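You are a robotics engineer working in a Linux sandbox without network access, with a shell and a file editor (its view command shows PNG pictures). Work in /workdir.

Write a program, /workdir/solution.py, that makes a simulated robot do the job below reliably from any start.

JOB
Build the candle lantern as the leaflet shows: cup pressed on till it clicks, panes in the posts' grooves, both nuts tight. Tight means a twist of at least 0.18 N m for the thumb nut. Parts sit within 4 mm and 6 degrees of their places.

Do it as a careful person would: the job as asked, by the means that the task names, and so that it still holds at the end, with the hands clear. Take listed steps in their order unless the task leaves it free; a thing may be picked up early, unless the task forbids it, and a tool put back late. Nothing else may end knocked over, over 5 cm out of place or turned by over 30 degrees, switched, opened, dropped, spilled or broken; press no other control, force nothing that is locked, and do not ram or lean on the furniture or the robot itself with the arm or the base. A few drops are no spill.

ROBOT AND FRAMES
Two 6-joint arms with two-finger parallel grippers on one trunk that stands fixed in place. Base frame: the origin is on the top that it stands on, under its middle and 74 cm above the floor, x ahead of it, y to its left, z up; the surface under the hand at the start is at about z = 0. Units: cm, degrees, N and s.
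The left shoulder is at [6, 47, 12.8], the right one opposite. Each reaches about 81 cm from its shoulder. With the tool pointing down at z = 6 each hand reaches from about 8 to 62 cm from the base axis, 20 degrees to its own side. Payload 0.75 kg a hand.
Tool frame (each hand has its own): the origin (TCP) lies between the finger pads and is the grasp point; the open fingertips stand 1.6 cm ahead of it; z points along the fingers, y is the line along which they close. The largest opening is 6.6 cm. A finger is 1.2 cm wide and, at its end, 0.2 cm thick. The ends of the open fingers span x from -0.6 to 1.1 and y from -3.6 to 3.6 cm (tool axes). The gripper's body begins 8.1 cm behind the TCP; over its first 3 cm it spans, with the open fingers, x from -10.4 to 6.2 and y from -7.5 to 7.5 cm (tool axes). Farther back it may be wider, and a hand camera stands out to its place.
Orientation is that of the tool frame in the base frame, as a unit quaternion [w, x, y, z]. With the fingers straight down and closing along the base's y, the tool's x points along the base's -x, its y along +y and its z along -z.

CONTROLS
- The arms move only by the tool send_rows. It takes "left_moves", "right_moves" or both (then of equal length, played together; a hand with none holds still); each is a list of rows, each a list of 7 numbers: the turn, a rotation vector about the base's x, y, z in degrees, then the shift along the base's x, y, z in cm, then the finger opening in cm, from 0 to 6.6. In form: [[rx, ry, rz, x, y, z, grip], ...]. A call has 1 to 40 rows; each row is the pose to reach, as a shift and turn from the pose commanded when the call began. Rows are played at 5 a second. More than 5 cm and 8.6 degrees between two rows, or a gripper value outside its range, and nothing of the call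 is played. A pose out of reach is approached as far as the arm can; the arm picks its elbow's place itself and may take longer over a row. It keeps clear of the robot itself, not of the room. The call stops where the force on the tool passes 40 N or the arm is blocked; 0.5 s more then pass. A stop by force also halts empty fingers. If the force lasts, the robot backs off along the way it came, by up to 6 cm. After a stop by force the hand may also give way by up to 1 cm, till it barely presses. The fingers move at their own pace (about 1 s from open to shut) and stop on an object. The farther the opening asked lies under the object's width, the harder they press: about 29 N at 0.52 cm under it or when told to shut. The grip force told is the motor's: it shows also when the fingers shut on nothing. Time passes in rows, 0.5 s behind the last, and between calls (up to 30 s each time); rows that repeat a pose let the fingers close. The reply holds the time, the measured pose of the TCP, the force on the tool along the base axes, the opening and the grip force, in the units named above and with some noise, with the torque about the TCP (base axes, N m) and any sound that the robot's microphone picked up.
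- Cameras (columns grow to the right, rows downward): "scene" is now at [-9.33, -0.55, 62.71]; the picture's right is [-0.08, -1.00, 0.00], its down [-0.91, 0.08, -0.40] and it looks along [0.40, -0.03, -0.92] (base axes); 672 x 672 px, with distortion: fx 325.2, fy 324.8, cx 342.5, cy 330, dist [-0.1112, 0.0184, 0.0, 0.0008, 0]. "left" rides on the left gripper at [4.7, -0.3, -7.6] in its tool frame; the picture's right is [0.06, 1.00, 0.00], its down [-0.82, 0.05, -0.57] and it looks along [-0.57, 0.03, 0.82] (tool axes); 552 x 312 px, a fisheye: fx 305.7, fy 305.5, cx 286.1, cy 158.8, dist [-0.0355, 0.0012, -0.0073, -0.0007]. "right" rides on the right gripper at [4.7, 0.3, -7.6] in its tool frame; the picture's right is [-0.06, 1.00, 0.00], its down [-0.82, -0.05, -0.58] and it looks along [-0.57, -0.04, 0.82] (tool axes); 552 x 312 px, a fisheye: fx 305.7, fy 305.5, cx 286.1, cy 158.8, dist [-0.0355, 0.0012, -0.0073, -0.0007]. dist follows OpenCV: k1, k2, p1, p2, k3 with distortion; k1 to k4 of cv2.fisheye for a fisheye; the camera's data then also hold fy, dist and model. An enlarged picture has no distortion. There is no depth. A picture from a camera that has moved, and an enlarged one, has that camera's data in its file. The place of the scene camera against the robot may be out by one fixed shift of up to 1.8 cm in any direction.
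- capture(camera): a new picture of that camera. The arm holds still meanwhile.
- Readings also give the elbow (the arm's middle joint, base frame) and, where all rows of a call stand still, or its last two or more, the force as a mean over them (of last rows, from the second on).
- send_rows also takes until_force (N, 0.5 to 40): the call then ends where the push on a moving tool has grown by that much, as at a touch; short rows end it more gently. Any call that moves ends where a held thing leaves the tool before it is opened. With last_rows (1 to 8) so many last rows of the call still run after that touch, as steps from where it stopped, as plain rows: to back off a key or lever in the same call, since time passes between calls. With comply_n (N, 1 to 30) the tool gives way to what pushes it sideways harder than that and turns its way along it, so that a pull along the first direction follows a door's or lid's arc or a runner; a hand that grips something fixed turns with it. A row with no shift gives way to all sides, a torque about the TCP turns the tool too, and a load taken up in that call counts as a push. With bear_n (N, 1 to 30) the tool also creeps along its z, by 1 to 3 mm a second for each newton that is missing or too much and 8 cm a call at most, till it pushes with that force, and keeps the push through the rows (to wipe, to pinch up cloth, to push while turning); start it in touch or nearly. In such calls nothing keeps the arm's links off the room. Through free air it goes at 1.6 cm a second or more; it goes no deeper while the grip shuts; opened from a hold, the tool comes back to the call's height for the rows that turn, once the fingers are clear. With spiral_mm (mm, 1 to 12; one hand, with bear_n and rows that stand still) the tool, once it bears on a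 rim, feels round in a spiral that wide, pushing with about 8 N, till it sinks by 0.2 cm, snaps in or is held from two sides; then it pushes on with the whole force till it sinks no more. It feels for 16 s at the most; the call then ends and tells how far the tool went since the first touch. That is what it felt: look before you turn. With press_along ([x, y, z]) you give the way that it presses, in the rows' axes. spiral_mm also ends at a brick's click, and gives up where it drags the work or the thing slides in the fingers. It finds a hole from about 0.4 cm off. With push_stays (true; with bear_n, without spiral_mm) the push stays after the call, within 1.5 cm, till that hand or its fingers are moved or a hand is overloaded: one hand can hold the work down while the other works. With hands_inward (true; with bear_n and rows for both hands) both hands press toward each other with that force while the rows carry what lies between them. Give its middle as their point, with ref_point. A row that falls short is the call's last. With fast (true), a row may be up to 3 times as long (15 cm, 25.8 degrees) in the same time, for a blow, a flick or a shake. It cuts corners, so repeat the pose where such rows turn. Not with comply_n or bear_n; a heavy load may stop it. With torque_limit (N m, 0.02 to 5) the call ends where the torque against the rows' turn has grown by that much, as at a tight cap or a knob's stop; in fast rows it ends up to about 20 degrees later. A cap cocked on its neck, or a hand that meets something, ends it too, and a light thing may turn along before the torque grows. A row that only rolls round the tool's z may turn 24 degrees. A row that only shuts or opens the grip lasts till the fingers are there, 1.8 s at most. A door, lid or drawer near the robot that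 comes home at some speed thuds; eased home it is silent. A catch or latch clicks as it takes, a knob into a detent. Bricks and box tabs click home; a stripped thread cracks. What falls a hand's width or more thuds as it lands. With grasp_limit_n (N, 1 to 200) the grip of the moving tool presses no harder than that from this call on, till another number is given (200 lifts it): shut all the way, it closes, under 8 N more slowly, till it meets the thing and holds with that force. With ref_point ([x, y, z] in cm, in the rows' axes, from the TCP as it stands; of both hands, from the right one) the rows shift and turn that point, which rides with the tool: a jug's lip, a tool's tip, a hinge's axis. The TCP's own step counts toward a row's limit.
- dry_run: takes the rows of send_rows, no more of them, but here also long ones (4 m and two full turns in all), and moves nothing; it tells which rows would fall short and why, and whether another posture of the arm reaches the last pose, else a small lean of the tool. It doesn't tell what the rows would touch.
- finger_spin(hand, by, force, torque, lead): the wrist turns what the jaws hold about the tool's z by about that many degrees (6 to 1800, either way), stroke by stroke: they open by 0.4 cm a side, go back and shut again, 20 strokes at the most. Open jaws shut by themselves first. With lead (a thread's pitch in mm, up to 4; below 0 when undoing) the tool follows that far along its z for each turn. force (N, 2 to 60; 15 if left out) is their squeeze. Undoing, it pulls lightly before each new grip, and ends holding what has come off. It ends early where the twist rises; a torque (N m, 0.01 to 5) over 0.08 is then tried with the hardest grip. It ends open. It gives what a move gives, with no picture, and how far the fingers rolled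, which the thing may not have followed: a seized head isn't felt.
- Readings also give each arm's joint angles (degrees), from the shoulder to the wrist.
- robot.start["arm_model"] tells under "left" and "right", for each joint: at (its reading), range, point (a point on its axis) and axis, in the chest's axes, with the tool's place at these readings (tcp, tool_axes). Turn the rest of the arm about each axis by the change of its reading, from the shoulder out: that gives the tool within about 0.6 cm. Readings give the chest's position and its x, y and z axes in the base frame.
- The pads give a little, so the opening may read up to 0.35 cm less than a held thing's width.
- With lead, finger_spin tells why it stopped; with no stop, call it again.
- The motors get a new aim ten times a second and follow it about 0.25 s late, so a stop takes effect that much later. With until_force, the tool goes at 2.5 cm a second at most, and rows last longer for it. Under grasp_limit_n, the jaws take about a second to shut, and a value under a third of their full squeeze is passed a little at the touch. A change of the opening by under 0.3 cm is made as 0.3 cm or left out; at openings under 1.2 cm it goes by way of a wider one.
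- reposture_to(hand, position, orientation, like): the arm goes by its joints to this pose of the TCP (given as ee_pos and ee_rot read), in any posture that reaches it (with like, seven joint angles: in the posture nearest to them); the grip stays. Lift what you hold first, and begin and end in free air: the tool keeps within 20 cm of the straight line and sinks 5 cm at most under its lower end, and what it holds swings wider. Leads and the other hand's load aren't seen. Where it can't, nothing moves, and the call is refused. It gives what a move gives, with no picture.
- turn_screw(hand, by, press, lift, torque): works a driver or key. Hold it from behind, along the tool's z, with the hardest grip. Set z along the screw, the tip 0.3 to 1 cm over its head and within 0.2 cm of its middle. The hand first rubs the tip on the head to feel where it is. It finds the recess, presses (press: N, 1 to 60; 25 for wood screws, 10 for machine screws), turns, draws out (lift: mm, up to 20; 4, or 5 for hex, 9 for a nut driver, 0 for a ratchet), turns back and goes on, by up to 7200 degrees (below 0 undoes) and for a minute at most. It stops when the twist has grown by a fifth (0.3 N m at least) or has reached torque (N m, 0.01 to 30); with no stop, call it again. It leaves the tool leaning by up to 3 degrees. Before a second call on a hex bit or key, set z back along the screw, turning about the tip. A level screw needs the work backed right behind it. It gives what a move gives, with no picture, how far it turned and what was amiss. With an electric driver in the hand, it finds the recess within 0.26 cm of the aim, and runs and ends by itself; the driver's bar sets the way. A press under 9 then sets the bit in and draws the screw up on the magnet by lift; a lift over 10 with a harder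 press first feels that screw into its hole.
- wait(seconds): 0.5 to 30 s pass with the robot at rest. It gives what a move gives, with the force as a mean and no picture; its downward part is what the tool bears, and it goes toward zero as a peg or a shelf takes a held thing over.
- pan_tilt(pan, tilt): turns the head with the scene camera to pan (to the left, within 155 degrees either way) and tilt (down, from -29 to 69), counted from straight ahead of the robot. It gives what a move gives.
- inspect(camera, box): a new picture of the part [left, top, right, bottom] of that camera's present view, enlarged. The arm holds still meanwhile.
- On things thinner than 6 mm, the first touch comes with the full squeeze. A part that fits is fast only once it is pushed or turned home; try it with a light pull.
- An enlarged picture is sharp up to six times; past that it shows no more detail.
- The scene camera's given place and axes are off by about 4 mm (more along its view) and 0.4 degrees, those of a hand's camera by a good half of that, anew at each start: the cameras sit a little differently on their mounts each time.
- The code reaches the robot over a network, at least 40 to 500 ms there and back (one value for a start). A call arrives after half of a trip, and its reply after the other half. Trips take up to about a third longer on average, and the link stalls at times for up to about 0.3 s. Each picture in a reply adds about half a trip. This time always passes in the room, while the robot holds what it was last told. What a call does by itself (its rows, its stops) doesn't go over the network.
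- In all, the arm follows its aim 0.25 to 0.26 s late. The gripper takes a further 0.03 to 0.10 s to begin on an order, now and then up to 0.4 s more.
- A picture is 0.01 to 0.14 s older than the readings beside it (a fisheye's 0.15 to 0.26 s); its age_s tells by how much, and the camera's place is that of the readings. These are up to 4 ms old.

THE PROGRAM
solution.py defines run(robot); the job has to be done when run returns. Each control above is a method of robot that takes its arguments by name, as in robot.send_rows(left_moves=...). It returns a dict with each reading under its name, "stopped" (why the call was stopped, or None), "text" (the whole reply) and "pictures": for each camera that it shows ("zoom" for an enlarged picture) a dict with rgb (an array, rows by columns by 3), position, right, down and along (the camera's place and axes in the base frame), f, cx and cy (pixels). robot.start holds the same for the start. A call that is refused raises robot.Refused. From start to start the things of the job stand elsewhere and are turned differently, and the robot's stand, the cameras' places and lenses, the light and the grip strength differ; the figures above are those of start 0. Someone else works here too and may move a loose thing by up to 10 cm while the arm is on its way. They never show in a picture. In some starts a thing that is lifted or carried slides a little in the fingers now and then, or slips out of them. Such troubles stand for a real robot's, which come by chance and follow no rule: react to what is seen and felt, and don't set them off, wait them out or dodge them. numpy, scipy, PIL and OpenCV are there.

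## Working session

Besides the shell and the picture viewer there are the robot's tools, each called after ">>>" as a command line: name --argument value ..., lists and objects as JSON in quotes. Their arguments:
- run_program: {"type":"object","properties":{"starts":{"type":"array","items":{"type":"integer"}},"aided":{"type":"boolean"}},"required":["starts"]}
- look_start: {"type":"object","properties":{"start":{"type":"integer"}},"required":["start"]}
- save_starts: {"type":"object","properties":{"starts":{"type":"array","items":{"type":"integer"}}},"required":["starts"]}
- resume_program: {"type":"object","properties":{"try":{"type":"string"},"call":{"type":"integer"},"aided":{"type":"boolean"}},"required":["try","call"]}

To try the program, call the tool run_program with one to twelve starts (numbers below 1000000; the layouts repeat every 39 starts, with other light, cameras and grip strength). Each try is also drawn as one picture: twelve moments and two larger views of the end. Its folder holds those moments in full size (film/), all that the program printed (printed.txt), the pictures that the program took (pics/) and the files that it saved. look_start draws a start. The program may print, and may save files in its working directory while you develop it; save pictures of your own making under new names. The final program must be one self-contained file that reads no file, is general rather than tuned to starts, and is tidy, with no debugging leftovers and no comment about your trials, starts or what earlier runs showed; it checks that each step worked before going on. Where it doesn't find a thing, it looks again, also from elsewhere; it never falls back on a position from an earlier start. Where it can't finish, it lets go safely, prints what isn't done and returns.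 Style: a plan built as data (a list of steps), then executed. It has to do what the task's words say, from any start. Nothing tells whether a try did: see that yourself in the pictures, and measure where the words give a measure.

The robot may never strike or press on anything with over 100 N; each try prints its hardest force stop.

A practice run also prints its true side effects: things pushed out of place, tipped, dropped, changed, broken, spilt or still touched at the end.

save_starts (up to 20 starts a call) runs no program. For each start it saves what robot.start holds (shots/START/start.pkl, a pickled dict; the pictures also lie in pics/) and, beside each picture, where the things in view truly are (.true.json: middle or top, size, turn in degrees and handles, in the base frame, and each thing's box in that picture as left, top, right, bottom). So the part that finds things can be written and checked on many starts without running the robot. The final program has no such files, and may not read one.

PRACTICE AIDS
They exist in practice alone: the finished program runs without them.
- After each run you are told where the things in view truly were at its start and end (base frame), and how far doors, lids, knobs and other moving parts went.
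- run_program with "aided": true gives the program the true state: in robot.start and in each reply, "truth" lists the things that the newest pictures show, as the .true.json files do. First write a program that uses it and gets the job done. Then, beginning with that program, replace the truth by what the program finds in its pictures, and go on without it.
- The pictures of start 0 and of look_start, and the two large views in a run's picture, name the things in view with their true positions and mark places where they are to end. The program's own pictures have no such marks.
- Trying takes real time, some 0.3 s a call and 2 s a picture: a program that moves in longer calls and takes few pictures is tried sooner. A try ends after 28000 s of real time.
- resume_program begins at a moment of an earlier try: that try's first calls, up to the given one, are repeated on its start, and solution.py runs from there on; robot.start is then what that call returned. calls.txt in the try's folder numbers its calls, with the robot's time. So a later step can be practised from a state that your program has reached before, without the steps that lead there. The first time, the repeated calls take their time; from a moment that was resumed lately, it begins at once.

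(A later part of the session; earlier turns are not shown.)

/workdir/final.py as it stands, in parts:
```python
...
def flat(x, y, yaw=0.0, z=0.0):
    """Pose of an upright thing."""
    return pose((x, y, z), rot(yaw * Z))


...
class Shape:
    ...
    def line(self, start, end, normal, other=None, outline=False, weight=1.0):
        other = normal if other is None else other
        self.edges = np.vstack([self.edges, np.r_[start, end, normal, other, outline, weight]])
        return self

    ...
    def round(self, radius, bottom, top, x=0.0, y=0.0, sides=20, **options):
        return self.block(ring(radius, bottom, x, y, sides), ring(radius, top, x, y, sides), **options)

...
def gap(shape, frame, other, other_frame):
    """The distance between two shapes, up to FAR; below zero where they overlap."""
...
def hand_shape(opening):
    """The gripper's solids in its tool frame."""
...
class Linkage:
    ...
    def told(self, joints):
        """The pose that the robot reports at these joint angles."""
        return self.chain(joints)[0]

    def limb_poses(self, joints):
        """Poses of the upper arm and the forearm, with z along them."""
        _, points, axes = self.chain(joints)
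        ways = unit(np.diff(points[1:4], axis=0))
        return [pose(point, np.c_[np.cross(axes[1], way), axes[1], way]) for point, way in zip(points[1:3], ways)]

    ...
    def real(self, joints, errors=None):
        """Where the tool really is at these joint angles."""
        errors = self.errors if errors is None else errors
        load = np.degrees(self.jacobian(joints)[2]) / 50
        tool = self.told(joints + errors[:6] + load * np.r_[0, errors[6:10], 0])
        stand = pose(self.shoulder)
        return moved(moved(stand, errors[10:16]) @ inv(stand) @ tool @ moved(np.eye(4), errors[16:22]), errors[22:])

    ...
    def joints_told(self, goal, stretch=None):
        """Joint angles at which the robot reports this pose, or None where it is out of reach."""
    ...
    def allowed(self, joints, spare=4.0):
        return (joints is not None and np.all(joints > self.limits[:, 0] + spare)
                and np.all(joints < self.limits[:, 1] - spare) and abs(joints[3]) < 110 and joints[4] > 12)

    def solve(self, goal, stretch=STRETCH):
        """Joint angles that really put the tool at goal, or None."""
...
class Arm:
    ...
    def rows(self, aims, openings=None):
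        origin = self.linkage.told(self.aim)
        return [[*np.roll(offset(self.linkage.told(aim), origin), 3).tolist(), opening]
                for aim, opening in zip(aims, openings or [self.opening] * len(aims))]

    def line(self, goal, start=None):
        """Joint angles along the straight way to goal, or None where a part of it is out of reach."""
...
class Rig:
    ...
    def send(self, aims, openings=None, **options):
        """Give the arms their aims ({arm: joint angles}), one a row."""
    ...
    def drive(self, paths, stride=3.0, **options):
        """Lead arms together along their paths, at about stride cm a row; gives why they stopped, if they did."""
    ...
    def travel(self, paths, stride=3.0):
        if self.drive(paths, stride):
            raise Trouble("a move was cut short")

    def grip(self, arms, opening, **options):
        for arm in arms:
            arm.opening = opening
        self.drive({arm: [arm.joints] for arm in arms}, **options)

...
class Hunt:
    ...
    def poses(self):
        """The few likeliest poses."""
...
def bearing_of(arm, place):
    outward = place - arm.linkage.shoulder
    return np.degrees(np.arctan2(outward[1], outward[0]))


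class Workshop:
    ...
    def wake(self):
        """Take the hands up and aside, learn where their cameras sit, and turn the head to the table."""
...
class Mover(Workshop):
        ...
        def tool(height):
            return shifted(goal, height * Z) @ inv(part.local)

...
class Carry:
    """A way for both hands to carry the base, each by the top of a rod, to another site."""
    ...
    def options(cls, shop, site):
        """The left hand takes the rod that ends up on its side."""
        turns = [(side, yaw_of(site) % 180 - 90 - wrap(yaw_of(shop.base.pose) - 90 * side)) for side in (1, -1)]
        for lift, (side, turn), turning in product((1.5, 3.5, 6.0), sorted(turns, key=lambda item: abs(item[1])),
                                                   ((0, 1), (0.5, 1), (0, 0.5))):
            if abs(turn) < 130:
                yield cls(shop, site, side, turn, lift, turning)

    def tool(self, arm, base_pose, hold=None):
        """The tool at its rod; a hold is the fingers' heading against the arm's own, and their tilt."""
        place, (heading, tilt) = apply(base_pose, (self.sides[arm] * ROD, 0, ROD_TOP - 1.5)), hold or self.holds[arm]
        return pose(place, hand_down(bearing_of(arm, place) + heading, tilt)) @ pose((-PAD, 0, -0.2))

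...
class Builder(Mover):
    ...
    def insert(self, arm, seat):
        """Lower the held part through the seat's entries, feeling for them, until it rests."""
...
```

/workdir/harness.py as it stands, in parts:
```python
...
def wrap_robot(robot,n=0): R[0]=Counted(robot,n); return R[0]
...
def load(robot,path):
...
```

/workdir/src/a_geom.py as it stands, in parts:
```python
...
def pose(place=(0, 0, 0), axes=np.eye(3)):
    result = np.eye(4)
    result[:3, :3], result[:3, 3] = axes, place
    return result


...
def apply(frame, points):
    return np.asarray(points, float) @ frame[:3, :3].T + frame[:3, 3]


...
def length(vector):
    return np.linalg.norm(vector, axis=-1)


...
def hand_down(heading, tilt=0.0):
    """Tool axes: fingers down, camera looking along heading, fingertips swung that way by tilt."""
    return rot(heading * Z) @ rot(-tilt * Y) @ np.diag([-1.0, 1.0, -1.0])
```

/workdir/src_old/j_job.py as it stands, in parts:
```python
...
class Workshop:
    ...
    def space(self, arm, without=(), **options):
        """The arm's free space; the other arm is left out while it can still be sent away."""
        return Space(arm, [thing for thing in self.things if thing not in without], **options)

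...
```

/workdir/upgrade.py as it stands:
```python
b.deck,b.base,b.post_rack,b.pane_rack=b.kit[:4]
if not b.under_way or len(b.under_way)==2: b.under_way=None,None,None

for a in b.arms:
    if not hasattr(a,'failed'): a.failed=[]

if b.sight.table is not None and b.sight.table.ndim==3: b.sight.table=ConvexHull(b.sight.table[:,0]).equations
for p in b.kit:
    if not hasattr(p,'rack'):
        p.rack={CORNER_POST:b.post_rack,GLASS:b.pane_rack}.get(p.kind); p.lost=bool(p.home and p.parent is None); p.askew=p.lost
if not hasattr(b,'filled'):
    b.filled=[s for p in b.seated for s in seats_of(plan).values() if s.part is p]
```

>>> run_program --starts '[191]' --aided true

```text
start 191: the program ran to its end; ended at 83 s after 505 calls; force stops 0; side effects: none; picture: runs/085_start191/film.png
truly, at the start (base frame, cm): lantern base middle [44.0, 1.9, 9.5], turned -84.0 degrees; beeswax candle middle [30.3, 1.3, 3.5], turned 127.0 degrees; corner post middle [42.5, 40.4, 8.5], turned -90.0 degrees; glass pane middle [40.5, -14.4, 7.0], turned 0.0 degrees; corner post middle [42.5, 34.8, 8.5], turned 0.0 degrees; glass pane middle [40.5, -19.4, 7.0], turned 0.0 degrees; corner post middle [42.5, 29.2, 8.5], turned -90.0 degrees; glass pane middle [40.5, -24.6, 7.0], turned 0.0 degrees; corner post middle [42.5, 23.6, 8.5], turned 180.0 degrees; glass pane middle [40.5, -29.4, 7.0], turned 0.0 degrees; top frame middle [13.6, 25.1, 0.8], turned -26.0 degrees; copper hood middle [26.4, -6.9, 2.8], turned 172.0 degrees; strap handle middle [25.9, -33.5, 3.8], turned -95.0 degrees; candle cup middle [30.9, 11.2, 1.7], turned -69.0 degrees; thumb nut middle [41.6, -39.2, 0.8], turned -79.0 degrees; thumb nut middle [5.9, -28.2, 0.8], turned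 150.0 degrees
truly, at the end (base frame, cm): lantern base middle [44.0, 1.9, 9.5], turned -84.0 degrees; beeswax candle middle [30.3, 1.3, 3.5], turned 127.0 degrees; corner post middle [42.5, 40.4, 8.5], turned -90.0 degrees; glass pane middle [40.5, -14.4, 7.0], turned 0.0 degrees; corner post middle [42.5, 34.8, 8.5], turned 0.0 degrees; glass pane middle [40.5, -19.4, 7.0], turned 0.0 degrees; corner post middle [42.5, 29.2, 8.5], turned -90.0 degrees; glass pane middle [40.5, -24.6, 7.0], turned 0.0 degrees; corner post middle [42.5, 23.6, 8.5], turned 180.0 degrees; glass pane middle [40.5, -29.4, 7.0], turned 0.0 degrees; top frame middle [13.6, 25.1, 0.8], turned -26.0 degrees; copper hood middle [26.4, -6.9, 2.8], turned 172.0 degrees; strap handle middle [25.9, -33.5, 3.8], turned -95.0 degrees; candle cup middle [30.9, 11.2, 1.7], turned -69.0 degrees; thumb nut middle [41.6, -39.2, 0.8], turned -79.0 degrees; thumb nut middle [5.9, -28.2, 0.8], turned 150.0 degrees
 'foot_top_z': [0.0, 3.4]}, {'name': 'thumb nut', 'centre': [41.6, -39.2, 0.8], 'size': [2.5, 2.5, 1.6], 'yaw': -79.0, 'tilt': 0, 'foot_top_z': [0.0, 1.6]}, {'name': 'thumb nut', 'centre': [5.9, -28.2, 0.8], 'size': [2.5, 2.5, 1.6], 'yaw': 150.0, 'tilt': 0, 'foot_top_z': [0.0, 1.6]}], 'pictures': {}}
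{'stopped': None, 'text': 'every row is in reach', 'every row is in reach': '', 'truth': [{'name': 'lantern base', 'centre': [44.0, 1.9, 9.5], 'size': [20.0, 13.6, 19.0], 'yaw': -84.0, 'tilt': 0, 'foot_top_z': [0.0, 19.0]}, {'name': 'beeswax candle', 'centre': [30.3, 1.3, 3.5], 'size': [2.1, 2.0, 7.0], 'yaw': 127.0, 'tilt': 0, 'foot_top_z': [0.0, 7.0]}, {'name': 'corner post', 'centre': [42.5, 40.4, 8.5], 'size': [2.2, 2.2, 16.0], 'yaw': -90.0, 'tilt': 0, 'foot_top_z': [0.5, 16.5]}, {'name': 'glass pane', 'centre': [40.5, -14.4, 7.0], 'size': [8.3, 0.3, 12.9], 'yaw': 0.0, 'tilt': 1, 'foot_top_z': [0.5, 13.4]}, {'name': 'corner post', 'centre': [42.5, 34.8, 8.5], 'size': [2.2, 2.2, 16.0], 'yaw': 0.0, 'tilt': 0, 'foot_top_z': [0.5, 16.5]}, {'name': 'glass pane', 'centre': [40.5, -19.4, 7.0], 'size': [8.3, 0.3, 12.9], 'yaw': 0.0, 'tilt': 1, 'foot_top_z': [0.5, 13.4]}, {'name': 'corner post', 'centre': [42.5, 29.2, 8.5], 'size': [2.2, 2.2, 16.0], 'yaw': -90.0, 'tilt': 0, 'foot_top_z': [0.5, 16.5]}, {'name': 'glass pane', 'centre': [40.5, -24.6, 7.0], 'size': [8.3, 0.3, 12.9], 'yaw': 0.0, 'tilt': 1, 'foot_top_z': [0.5, 13.4]}, {'name': 'corner post', 'centre': [42.5, 23.6, 8.5], 'size': [2.2, 2.2, 16.0], 'yaw': 180.0, 'tilt': 0, 'foot_top_z': [0.5, 16.5]}, {'name': 'glass pane', 'centre': [40.5, -29.4, 7.0], 'size': [8.3, 0.3, 12.9], 'yaw': 0.0, 'tilt': 1, 'foot_top_z': [0.5, 13.4]}, {'name': 'top frame', 'centre': [13.6, 25.1, 0.8], 'size': [20.0, 13.6, 1.6], 'yaw': -26.0, 'tilt': 0, 'foot_top_z': [0.0, 1.6]}, {'name': 'copper hood', 'centre': [26.4, -6.9, 2.8], 'size': [7.8, 7.8, 5.6], 'yaw': 172.0, 'tilt': 0, 'foot_top_z': [0.0, 5.6]}, {'name': 'strap handle', 'centre': [25.9, -33.5, 3.8], 'size': [19.4, 2.2, 7.7], 'yaw': -95.0, 'tilt': 0, 'foot_top_z': [0.0, 7.7]}, {'name':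 'candle cup', 'centre': [30.9, 11.2, 1.7], 'size': [5.6, 5.6, 3.4], 'yaw': -69.0, 'tilt': 0, 'foot_top_z': [0.0, 3.4]}, {'name': 'thumb nut', 'centre': [41.6, -39.2, 0.8], 'size': [2.5, 2.5, 1.6], 'yaw': -79.0, 'tilt': 0, 'foot_top_z': [0.0, 1.6]}, {'name': 'thumb nut', 'centre': [5.9, -28.2, 0.8], 'size': [2.5, 2.5, 1.6], 'yaw': 150.0, 'tilt': 0, 'foot_top_z': [0.0, 1.6]}], 'pictures': {}}
```

```bash
cd /workdir && cp final.py solution.py && cat > g1.py <<'EOF'
from harness import *
import collections,re
D=pickle.load(open('runs/085_start191/guard.pkl','rb'))
print(collections.Counter(re.sub(r'[\d.]+','#',d[2])[:170] for d in D).most_common(8))
meet=np.array(['other arm' in d[2] for d in D]); G=np.array([d[1] for d in D])
print(meet.sum(),len(D))
for lo,hi in ((0,1),(1,1.5),(1.5,2),(2,2.5),(2.5,2.99),(2.99,4)):
    m=(G.min((1,2))>=lo)&(G.min((1,2))<hi); print(lo,hi,m.sum(),meet[m].sum())
for d in D:
    if 'other arm' in d[2] and d[1].min()>1.5: print(d[1].ravel().round(1),re.findall(r'row \d[^;]*; short by [\d.]+',d[2])[-1:])
b,plan,k=load(None,'084_start191/state_295.pkl')
site=flat(19,-7,30)
for c in Carry.options(b,site):
    if round(c.turn)==75: break
c.holds=dict(zip(b.arms,[(0,22),(-25,52)]))
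hand=hand_shape(3.0)
for f in c.poses[:4]:
    S=[]
    for a in b.arms:
        j=a.linkage.solve(c.tool(a,f)); S.append([(hand,a.linkage.real(j)),*[(l.shape,p) for l,p in zip(a.limbs,a.linkage.limb_poses(j))]])
    T=[a.linkage.told(a.linkage.solve(c.tool(a,f))) for a in b.arms]
    print(np.array([[gap(*x,*y) for y in S[1]] for x in S[0]]).ravel(), 'told',gap(hand,T[0],hand,T[1]))
EOF
python3 g1.py 2>&1 | cut -c1-900 | head -60; grep -n "def limb_poses" -A14 src/e_kin.py; grep -n "def real" -A16 src/e_kin.py
```

```text
[('every row is in reach', 499), ("left hand would fall short: row # (row #: the arm would meet the robot's body; short by # cm and # degrees; another posture of the arm reaches the last pose)", 1)]
0 500
0 1 57 0
1 1.5 30 0
1.5 2 72 0
2 2.5 69 0
2.5 2.99 58 0
2.99 4 214 0
[2.25 3.   3.   3.   3.   3.   0.83 3.   3.  ] told 2.7960702258082204
[2.25 3.   3.   3.   3.   3.   0.75 3.   3.  ] told 2.8041103696744196
[1.9  3.   3.   3.   3.   3.   1.25 3.   3.  ] told 2.926403501116009
[1.89 3.   3.   3.   3.   3.   1.88 3.   3.  ] told 2.559396106139159
50:    def limb_poses(self, joints):
51-        """Poses of the upper arm and the forearm, with z along them."""
52-        _, points, axes = self.chain(joints)
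53-        ways = unit(np.diff(points[1:4], axis=0))
54-        return [pose(point, np.c_[np.cross(axes[1], way), axes[1], way]) for point, way in zip(points[1:3], ways)]
55-
56-    def rows_for(self, start, end, stride):
57-        """How many rows the way between two postures takes."""
58-        steps = [self.jacobian(joints) @ (end - start) for joints in (start, (start + end) / 2, end)]
59-        return int(max(max(length(step[:3]), length(step[3:]) / 2) for step in steps) / stride) + 1
60-
61-    def jacobian(self, joints):
62-        tool, points, axes = self.chain(joints)
63-        return np.vstack([np.radians(np.cross(axes, tool[:3, 3] - points)).T, axes.T])
64-
69:    def real(self, joints, errors=None):
70-        """Where the tool really is at these joint angles."""
71-        errors = self.errors if errors is None else errors
72-        load = np.degrees(self.jacobian(joints)[2]) / 50
73-        tool = self.told(joints + errors[:6] + load * np.r_[0, errors[6:10], 0])
74-        stand = pose(self.shoulder)
75-        return moved(moved(stand, errors[10:16]) @ inv(stand) @ tool @ moved(np.eye(4), errors[16:22]), errors[22:])
76-
77-    def sensitivity(self, joints):
78-        now = self.real(joints)
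79-        return np.array([offset(self.real(joints, self.errors + 0.01 * step), now) for step in np.eye(28)]).T * 100
80-
81-    def expect(self, joints):
82-        """Get ready for a look from these joint angles; gives the covariance of the tool's pose."""
83-        travel = 99.0 if self.last_look is None else length(joints - self.last_look)
84-        keep = np.r_[np.ones(22), np.full(6, 0.9 * np.exp(-travel / 15))]
85-        self.errors *= keep
```

```bash
cd /workdir && cat > solution.py <<'EOF'
import sys; sys.path.insert(0,'/workdir')
def run(robot):
    import harness as H
    from harness import np
    import pickle
    b=H.Builder(H.wrap_robot(robot)); b.wake()
    rng=np.random.default_rng(1); out=[]
    hand=H.hand_shape(3.0)
    def posture(arm,base,side,hold):
        place=H.apply(base,(side*H.ROD,0,H.ROD_TOP+5)); heading,tilt=hold
        tool=H.pose(place,H.hand_down(H.bearing_of(arm,place)+heading,tilt))@H.pose((-H.PAD,0,-0.2))
        J=[arm.linkage.joints_told(tool@H.pose(-d*H.Z),59) for d in (5.5,0)]
        return J if all(arm.linkage.allowed(j,8) for j in J) else None
    def solids(a,j): return [(hand,a.linkage.told(j)),*[(l.shape,f) for l,f in zip(a.limbs,a.linkage.limb_poses(j))]]
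    for a in b.arms: a.opening=3.0
    b.rig.grip(b.arms,3.0)
    n=0
    while n<60:
        A,B=b.arms if n<30 else b.arms[::-1]
        if n==30: b.rig.travel({B:[H.PARKED]})
        base=H.flat(rng.uniform(16,34),rng.uniform(-10,14),rng.uniform(-180,180))
        J=posture(A,base,1,H.Carry.HOLDS[rng.integers(12)])
        if not J: continue
        C=[]
        for hold in H.Carry.HOLDS:
            for dy in (0,12,-12):
                K=posture(B,base@H.pose(H.ROD*H.X)@H.flat(0,0,dy)@H.pose(-H.ROD*H.X),-1,hold)
                if K:
                    G=np.array([[H.gap(*x,*y) for y in solids(B,K[1])] for x in solids(A,J[1])])
                    if 0.3<G.min() and (G.min()<H.FAR or rng.random()<0.3): C.append((K,G))
        if sum(G.min()<H.FAR for K,G in C)<6: continue
        n+=1
        b.rig.drive({A:J},4.0)
        for K,_ in C[:22]:
            G=np.array([[H.gap(*x,*y) for y in solids(B,K[1])] for x in solids(A,A.joints)])
            r=robot.dry_run(**{B.side+'_moves':B.rows([(B.aim+K[0])/2,*K])})
            out.append((A.side,G,r['text'].split('truth')[0],A.joints,A.aim,K[1],solids(A,A.joints)[0][1],solids(B,K[1])[0][1]))
    pickle.dump(out,open('guard.pkl','wb'))
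EOF
```

```text
(no output)
```

>>> run_program --starts '[191]' --aided true

```text
start 191: the program ran to its end; ended at 347 s after 960 calls; force stops 0; side effects: none; picture: runs/086_start191/film.png
truly, at the start (base frame, cm): lantern base middle [44.0, 1.9, 9.5], turned -84.0 degrees; beeswax candle middle [30.3, 1.3, 3.5], turned 127.0 degrees; corner post middle [42.5, 40.4, 8.5], turned -90.0 degrees; glass pane middle [40.5, -14.4, 7.0], turned 0.0 degrees; corner post middle [42.5, 34.8, 8.5], turned 0.0 degrees; glass pane middle [40.5, -19.4, 7.0], turned 0.0 degrees; corner post middle [42.5, 29.2, 8.5], turned -90.0 degrees; glass pane middle [40.5, -24.6, 7.0], turned 0.0 degrees; corner post middle [42.5, 23.6, 8.5], turned 180.0 degrees; glass pane middle [40.5, -29.4, 7.0], turned 0.0 degrees; top frame middle [13.6, 25.1, 0.8], turned -26.0 degrees; copper hood middle [26.4, -6.9, 2.8], turned 172.0 degrees; strap handle middle [25.9, -33.5, 3.8], turned -95.0 degrees; candle cup middle [30.9, 11.2, 1.7], turned -69.0 degrees; thumb nut middle [41.6, -39.2, 0.8], turned -79.0 degrees; thumb nut middle [5.9, -28.2, 0.8], turned 150.0 degrees
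truly, at the end (base frame, cm): lantern base middle [44.0, 1.9, 9.5], turned -84.0 degrees; beeswax candle middle [30.3, 1.3, 3.5], turned 127.0 degrees; corner post middle [42.5, 40.4, 8.5], turned -90.0 degrees; glass pane middle [40.5, -14.4, 7.0], turned 0.0 degrees; corner post middle [42.5, 34.8, 8.5], turned 0.0 degrees; glass pane middle [40.5, -19.4, 7.0], turned 0.0 degrees; corner post middle [42.5, 29.2, 8.5], turned -90.0 degrees; glass pane middle [40.5, -24.6, 7.0], turned 0.0 degrees; corner post middle [42.5, 23.6, 8.5], turned 180.0 degrees; glass pane middle [40.5, -29.4, 7.0], turned 0.0 degrees; top frame middle [13.6, 25.1, 0.8], turned -26.0 degrees; copper hood middle [26.4, -6.9, 2.8], turned 172.0 degrees; strap handle middle [25.9, -33.5, 3.8], turned -95.0 degrees; candle cup middle [30.9, 11.2, 1.7], turned -69.0 degrees; thumb nut middle [41.6, -39.2, 0.8], turned -79.0 degrees; thumb nut middle [5.9, -28.2, 0.8], turned 150.0 degrees
```

```bash
cd /workdir && cp final.py solution.py && cat > g2.py <<'EOF'
from harness import *
import collections,re
D=pickle.load(open('runs/086_start191/guard.pkl','rb'))
print(collections.Counter(re.sub(r'[\d.]+','#',d[2])[:110] for d in D).most_common(6))
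meet=np.array(['other arm' in d[2] for d in D]); G=np.array([d[1].ravel() for d in D])
print(meet.sum(),len(D))
hh,hl=G[:,0],G[:,1:].min(1)
E=(-9,1,1.5,2,2.5,2.99,4)
for lo,hi in zip(E,E[1:]):
    print(lo,hi,[ '%d/%d'%(meet[m].sum(),m.sum()) for a,b in zip(E,E[1:]) for m in [(hh>=lo)&(hh<hi)&(hl>=a)&(hl<b)]])
for d in [d for d in D if 'other arm' in d[2] and d[1].min()>1.5][:30]: print(d[0],d[1].ravel().round(1),re.findall(r'row (\d): the arm would meet the other arm; short by ([\d.]+)',d[2]))
EOF
python3 g2.py 2>&1 | cut -c1-600 | head -60
```

```text
[('every row is in reach', 892)]
0 892
-9 1 ['0/12', '0/13', '0/10', '0/8', '0/12', '0/54']
1 1.5 ['0/7', '0/9', '0/6', '0/8', '0/6', '0/71']
1.5 2 ['0/1', '0/8', '0/3', '0/4', '0/10', '0/87']
2 2.5 ['0/1', '0/2', '0/8', '0/6', '0/5', '0/148']
2.5 2.99 ['0/0', '0/1', '0/4', '0/3', '0/7', '0/124']
2.99 4 ['0/0', '0/1', '0/0', '0/1', '0/2', '0/250']
```

```bash
cd /workdir && cat > solution.py <<'EOF'
import sys; sys.path.insert(0,'/workdir')
def run(robot):
    import harness as H
    from harness import np
    import pickle
    b=H.Builder(H.wrap_robot(robot)); b.wake(); rig=b.rig
    rng=np.random.default_rng(2); out=[]
    hand=H.hand_shape(3.0)
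    def posture(arm,base,side,hold):
        place=H.apply(base,(side*H.ROD,0,H.ROD_TOP+5)); heading,tilt=hold
        tool=H.pose(place,H.hand_down(H.bearing_of(arm,place)+heading,tilt))@H.pose((-H.PAD,0,-0.2))
        J=[arm.linkage.joints_told(tool@H.pose(-d*H.Z),59) for d in (7,0)]
        return J if all(arm.linkage.allowed(j,8) for j in J) else None
    def solids(a,j): return [(hand,a.linkage.told(j)),*[(l.shape,f) for l,f in zip(a.limbs,a.linkage.limb_poses(j))]]
    def gaps(A,j,B,k): return np.array([[H.gap(*x,*y) for y in solids(B,k)] for x in solids(A,j)])
    def text(): return H.R[0].last['text']
    rig.grip(b.arms,3.0)
    n=0
    while n<70:
        A,B=b.arms if n%2 else b.arms[::-1]
        base=H.flat(rng.uniform(16,34),rng.uniform(-10,14),rng.uniform(-180,180))
        J=posture(A,base,1,H.Carry.HOLDS[rng.integers(12)]); K=posture(B,base,-1,H.Carry.HOLDS[rng.integers(12)])
        if not J or not K: continue
        G=gaps(A,J[1],B,K[1])
        if not -0.3<G.min()<2.6 or (n%4<2 and G.ravel()[1:].min()>2.6): continue
        if any(gaps(A,J[1],B,H.PARKED+(K[0]-H.PARKED)*s).min()<1.0 for s in np.linspace(0.5,1,12)): continue
        n+=1
        rig.drive({A:J},4.0); rig.drive({B:K[:1]},4.0)
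        early='other arm' in text()
        if not early: rig.drive({B:K[1:]},1.0)
        hit='other arm' in text()
        rec=dict(side=A.side,early=early,hit=hit,goal=gaps(A,A.joints,B,K[1]).ravel(),now=gaps(A,A.joints,B,B.joints).ravel(),A=A.joints,B=B.joints,aimA=A.aim,text=[l for l in text().split('\n') if 'other arm' in l],free=[])
        if hit:
            H.log('HIT',rec['goal'],rec['now'])
            for arm in (B,A):
                p=arm.hand.place; path=arm.line(arm.hand.pose@H.pose(-3*H.Z))
                if path: rig.send({arm:[arm.aim+j-arm.joints for j in path]})
                rec['free'].append((round(float(H.length(arm.hand.place-p)),1),'other arm' in text()))
        out.append(rec); pickle.dump(out,open('guard.pkl','wb'))
        for _ in range(3):
            for arm,path in ((B,K),(A,J)):
                if np.abs(arm.joints-H.PARKED).max()>5: rig.drive({arm:[path[0],H.PARKED]},4.0)
        if any(np.abs(a.joints-H.PARKED).max()>5 for a in b.arms): print('locked at',n); return
EOF
```

```text
(no output)
```

>>> run_program --starts '[191]' --aided true

```text
start 191: the program ran to its end; ended at 1095 s after 245 calls; force stops 0; side effects: none; picture: runs/087_start191/film.png
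truly, at the start (base frame, cm): lantern base middle [44.0, 1.9, 9.5], turned -84.0 degrees; beeswax candle middle [30.3, 1.3, 3.5], turned 127.0 degrees; corner post middle [42.5, 40.4, 8.5], turned -90.0 degrees; glass pane middle [40.5, -14.4, 7.0], turned 0.0 degrees; corner post middle [42.5, 34.8, 8.5], turned 0.0 degrees; glass pane middle [40.5, -19.4, 7.0], turned 0.0 degrees; corner post middle [42.5, 29.2, 8.5], turned -90.0 degrees; glass pane middle [40.5, -24.6, 7.0], turned 0.0 degrees; corner post middle [42.5, 23.6, 8.5], turned 180.0 degrees; glass pane middle [40.5, -29.4, 7.0], turned 0.0 degrees; top frame middle [13.6, 25.1, 0.8], turned -26.0 degrees; copper hood middle [26.4, -6.9, 2.8], turned 172.0 degrees; strap handle middle [25.9, -33.5, 3.8], turned -95.0 degrees; candle cup middle [30.9, 11.2, 1.7], turned -69.0 degrees; thumb nut middle [41.6, -39.2, 0.8], turned -79.0 degrees; thumb nut middle [5.9, -28.2, 0.8], turned 150.0 degrees
truly, at the end (base frame, cm): lantern base middle [44.0, 1.9, 9.5], turned -84.0 degrees; beeswax candle middle [30.3, 1.3, 3.5], turned 127.0 degrees; corner post middle [42.5, 40.4, 8.5], turned -90.0 degrees; glass pane middle [40.5, -14.4, 7.0], turned 0.0 degrees; corner post middle [42.5, 34.8, 8.5], turned 0.0 degrees; glass pane middle [40.5, -19.4, 7.0], turned 0.0 degrees; corner post middle [42.5, 29.2, 8.5], turned -90.0 degrees; glass pane middle [40.5, -24.6, 7.0], turned 0.0 degrees; corner post middle [42.5, 23.6, 8.5], turned 180.0 degrees; glass pane middle [40.5, -29.4, 7.0], turned 0.0 degrees; top frame middle [13.6, 25.1, 0.8], turned -26.0 degrees; copper hood middle [26.4, -6.9, 2.8], turned 172.0 degrees; strap handle middle [25.9, -33.5, 3.8], turned -95.0 degrees; candle cup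 middle [30.9, 11.2, 1.7], turned -69.0 degrees; thumb nut middle [41.6, -39.2, 0.8], turned -79.0 degrees; thumb nut middle [5.9, -28.2, 0.8], turned 150.0 degrees
locked at 42
```

```bash
cd /workdir && cp final.py solution.py && cat > g3.py <<'EOF'
from harness import *
import collections,re
D=pickle.load(open('runs/087_start191/guard.pkl','rb'))
print(len(D),sum(d['hit'] for d in D))
for d in D:
    if d['hit']: print(d['side'][0],int(d['early']),d['goal'][[0,2,6,8]].round(1),d['now'][[0,2,6,8]].round(1),d['free'],re.findall(r'short by ([\d.]+)',' '.join(d['text'])))
print('free', sorted((round(d['goal'][0],1),round(d['goal'][1:].min(),1)) for d in D if not d['hit']))
EOF
python3 g3.py 2>&1 | sed 's/np.float64//g' | cut -c1-1200 | head -70
```

```text
42 1
r 0 [0.5 0.4 3.  3. ] [0.3 0.5 3.  3. ] [(1.6, False), (1.7, False)] ['0.9']
free [((-0.4), (2.2)), ((-0.1), (2.2)), ((0.4), (1.3)), ((0.4), (2.3)), ((0.4), (3.0)), ((0.5), (-0.1)), ((0.7), (1.0)), ((0.8), (2.8)), ((0.9), (2.3)), ((1.1), (1.0)), ((1.2), (1.2)), ((1.3), (0.9)), ((1.3), (3.0)), ((1.3), (3.0)), ((1.4), (0.8)), ((1.5), (2.5)), ((1.5), (3.0)), ((1.7), (0.9)), ((1.7), (2.3)), ((1.7), (3.0)), ((1.8), (3.0)), ((1.8), (3.0)), ((1.9), (3.0)), ((2.0), (3.0)), ((2.1), (1.3)), ((2.1), (3.0)), ((2.2), (1.7)), ((2.2), (2.2)), ((2.2), (3.0)), ((2.2), (3.0)), ((2.2), (3.0)), ((2.3), (3.0)), ((2.3), (3.0)), ((2.4), (1.2)), ((2.4), (3.0)), ((2.4), (3.0)), ((2.5), (2.5)), ((2.5), (3.0)), ((2.8), (1.3)), ((2.8), (3.0)), ((2.8), (3.0))]
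```

```bash
cd /workdir && grep -n "failed" src/*.py; sed -n 1,92p src/k_move.py; tail -12 runs/087_start191/log.txt | cut -c1-220; cat dryall.sh; wc -l dry.py; tail -5 dry_0.txt | cut -c1-250
```

```text
src/f_arm.py:51:        self.failed = []  # poses of the tool at which a grip has not come about
src/k_move.py:36:        failures = sum(length(offset(tool, other) * [1, 1, 1, 0.1, 0.1, 0.1]) < 2 for other in space.arm.failed)
src/k_move.py:106:        arm.failed.append(part.pose @ grip)
src/k_move.py:123:        del arm.failed[-1:]


# ---------------------------------------------------------------- moving parts about

TILTS = (0, 15, -15, 30, -30, 42)
LEANS = (0, 6, -6, 12, -12)
LANTERN = lantern_shape()


class Way:
    """How a part gets somewhere: by which arm, with which pose of the tool on it, and to which pose."""

    def __init__(self, cost, part, arm, grip, goal):
        self.cost, self.part, self.arm, self.grip, self.goal = cost, part, arm, grip, goal


def cheapest(ways):
    return min((way for way in ways if way and way.cost < np.inf), key=lambda way: way.cost, default=None)


class Mover(Workshop):

    def grip_cost(self, space, kind, tool, rise, easy=Linkage.STRETCH):
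        """How awkward it is to have the tool at a part, and to come and go there; infinite where it cannot be."""
        postures = []
        if apply(tool, space.hand.cloud)[:, 2].min() < 0.1:
            return np.inf
        for frame in (tool, kind.clear_of(tool), shifted(tool, rise * Z)):
            postures.append(space.linkage.solve(frame))
            if postures[-1] is None or abs(postures[-1][5] - postures[0][5]) > 45:
                return np.inf
        clearance = min(space.clearance(joints, table=False) for joints in postures)
        if clearance < 0.2:
            return np.inf
        cramped = max(0, 12.5 - length((apply(tool, space.hand.cloud) - space.linkage.shoulder)[:, :2]).min())
        failures = sum(length(offset(tool, other) * [1, 1, 1, 0.1, 0.1, 0.1]) < 2 for other in space.arm.failed)
        strain = max(0, max(map(space.linkage.span, postures)) - easy)
        return 1 / clearance + (postures[0][5] / 180)**2 + (postures[0][3] / 45)**2 + cramped / 2 + 5 * strain + failures

    def way(self, part, goal, rise=2.5, tilts=LEANS):
        """The best way to take a part from where it stands to goal, turned any way that looks the same."""
        kind, ways = part.kind, []
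        for arm in self.arms:
            space, costs = self.space(arm, [part, *self.rig.bodies()], opening=kind.opening), {}

            def cost(tool, *terms):
                key = (np.round(tool, 2) + 0.0).tobytes(), *terms
                if key not in costs:
                    costs[key] = self.grip_cost(space, kind, tool, *terms)
                return costs[key]

            for tilt in tilts:
                for grip in kind.grips(tilt):
                    taking = cost(part.pose @ grip, self.lift_for(part), Linkage.STRETCH - 0.7) + (tilt / 20)**2
                    for turn in np.arange(0, 360, kind.period) if taking < np.inf else ():
                        turned = goal @ flat(0, 0, turn)
                        ways.append(Way(taking + cost(turned @ grip, rise), part, arm, grip, turned))
                if any(way.arm is arm and way.cost < 3.5 for way in ways):
                    break
        return cheapest(ways)

    def takes(self, arm, part, frame, site):
        """Whether an arm could take a part at this pose from straight above, with the lantern built at a site."""
        space = self.space(arm, [part, *self.rig.bodies(), *self.family(self.base)],
                           [Body("lantern", LANTERN, site)], opening=part.kind.opening)
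        return any(self.grip_cost(space, part.kind, frame @ grip, 2.5) < 1.5 for grip in part.kind.grips(0))

    def gets_at(self, part, also=()):
        """Whether some hand can take a part where it stands, also among further things."""
        spaces = [self.space(arm, [part, *self.rig.bodies()], also, opening=part.kind.opening) for arm in self.arms]
        return any(self.grip_cost(space, part.kind, part.pose @ grip, 2.5) < np.inf
                   for tilt in TILTS for space in spaces for grip in part.kind.grips(tilt))

    def lift_for(self, part):
        return 3.5 if part.rack or part.parent else 2.5

    # ------------------------------------------------------------ taking and letting go

    def spot(self, arm, part, shift):
        """Look with an arm's camera at a part that stands in a rack or on the table, or lies askew."""
        views, bodies, loose = [self.sight.view(arm)], [part], [on_table(part, shift, 4 * shift)]
        if part.parent:
            bodies, loose = [part, part.parent], [Loose(part, 0.05, 1.0), on_table(part.parent, shift / 2, shift)]
        elif part.askew:
            views, loose = [*views, self.sight.view(None, outline_points([part]))], [anyhow(part, shift, 4 * shift)]
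        if not self.sight.measure(arm, views, bodies, loose):
            if part.lost and (part.rack or part.fallen()):
                self.doubt(part)
            raise Trouble(f"the {part.name} is not where it was")
        if part.kind is CORNER_POST and part.parent and self.sight.find_grooves(views[0], part):
            raise Trouble("the post's grooves face another way")

[176 779s] EXTRA ['left hand out of reach, approached as far as the arm can: row 7 (row 7: the arm would meet the other arm; short by 0.9 cm and 0.0 degrees)'] ['left hand out of reach, approached as far as the arm can',
[176 779s] HIT [0.52 3.   0.36 3.   3.   3.   3.   3.   3.  ] [0.26 3.   0.49 3.   3.   3.   2.99 3.   3.  ]
[179 782s] EXTRA ['left hand out of reach, approached as far as the arm can: row 1 (row 1: the arm would meet the other arm; short by 0.6 cm and 1.0 degrees)'] ['left hand out of reach, approached as far as the arm can',
[180 783s] EXTRA ['right hand out of reach, approached as far as the arm can: row 2 (row 2: the arm would meet the other arm; short by 2.7 cm and 1.0 degrees)'] ['right hand out of reach, approached as far as the arm can
#!/bin/bash
# dryall.sh SEED [layouts]
cd /workdir; export OMP_NUM_THREADS=1 OPENBLAS_NUM_THREADS=1; seed=$1; shift; L=${@:-$(seq 0 38)}
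echo $L | tr ' ' '\n' | xargs -P2 -n1 python dry.py $seed > dry_$seed.txt 2>&1
sort -n dry_$seed.txt | sed -E 's/\.\]/]/g; s/\. / /g; s/\[ /[/g; s/ \[\(0, 35\), \(0, 35\)\]//g; s/ \| span 70//g; s/CARRY/C/g; s/SHIFT/S/g; s/right/r/g; s/ left / l /g; s/\x27//g' | cut -c1-400
62 dry.py
15 ok 18s lrllllrrrrlrrrr max (3.4, 'pane') | CARRY 2.3 [19. 3.] 15.0 -85 1.5 [(0, 35), (0, 35)] ['strap', 'nut'] | SHIFT strap right 0.8 [18. 2.] [ 34. -40.] | SHIFT nut right 1.8 [30. -8.] [ 30. -16.] | CARRY 1.7 [19. -7.] 30.0 15 1.5 [(0, 35), (0,
16 ok 16s lrllllrrrrlrrrr max (3.4, 'pane') | CARRY 1.3 [20.5 4. ] 15.0 17 1.5 [(0, 35), (0, 35)] ['hood'] | SHIFT hood right 0.9 [26. -8.] [ 32. -18.] | CARRY 1.0 [19. -6.] 30.0 15 1.5 [(0, 35), (0, 35)] [] | span 70
17 ok 18s lrllllrrrrlrrrr max (3.5, 'pane') | CARRY 1.3 [17.5 5. ] 15.0 -88 1.5 [(0, 35), (0, 35)] ['nut'] | SHIFT nut right 0.9 [24. -3.] [ 18. -24.] | CARRY 1.6 [16. -6.] 45.0 30 6.0 [(0, 35), (0, 35)] [] | span 70
19 ok 16s llllllrrrrlrrrr max (3.4, 'pane') | CARRY 0.3 [26.5 8. ] 150.0 2 1.5 [(0, 35), (0, 35)] [] | CARRY 1.7 [19. -7.] 30.0 60 1.5 [(0, 35), (-25, 52)] ['nut'] | SHIFT nut right 1.5 [ 25. -21.] [ 20. -24.] | span 70
21 ok 18s lrllllrrrrlrrrr max (3.5, 'pane') | CARRY 0.3 [29.5 10. ] 75.0 -2 1.5 [(0, 35), (0, 35)] [] | CARRY 1.7 [16. -6.] 45.0 -30 1.5 [(0, 35), (0, 35)] ['hood'] | SHIFT hood right 0.8 [ 17. -10.] [ 24. -24.] | span 70
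```

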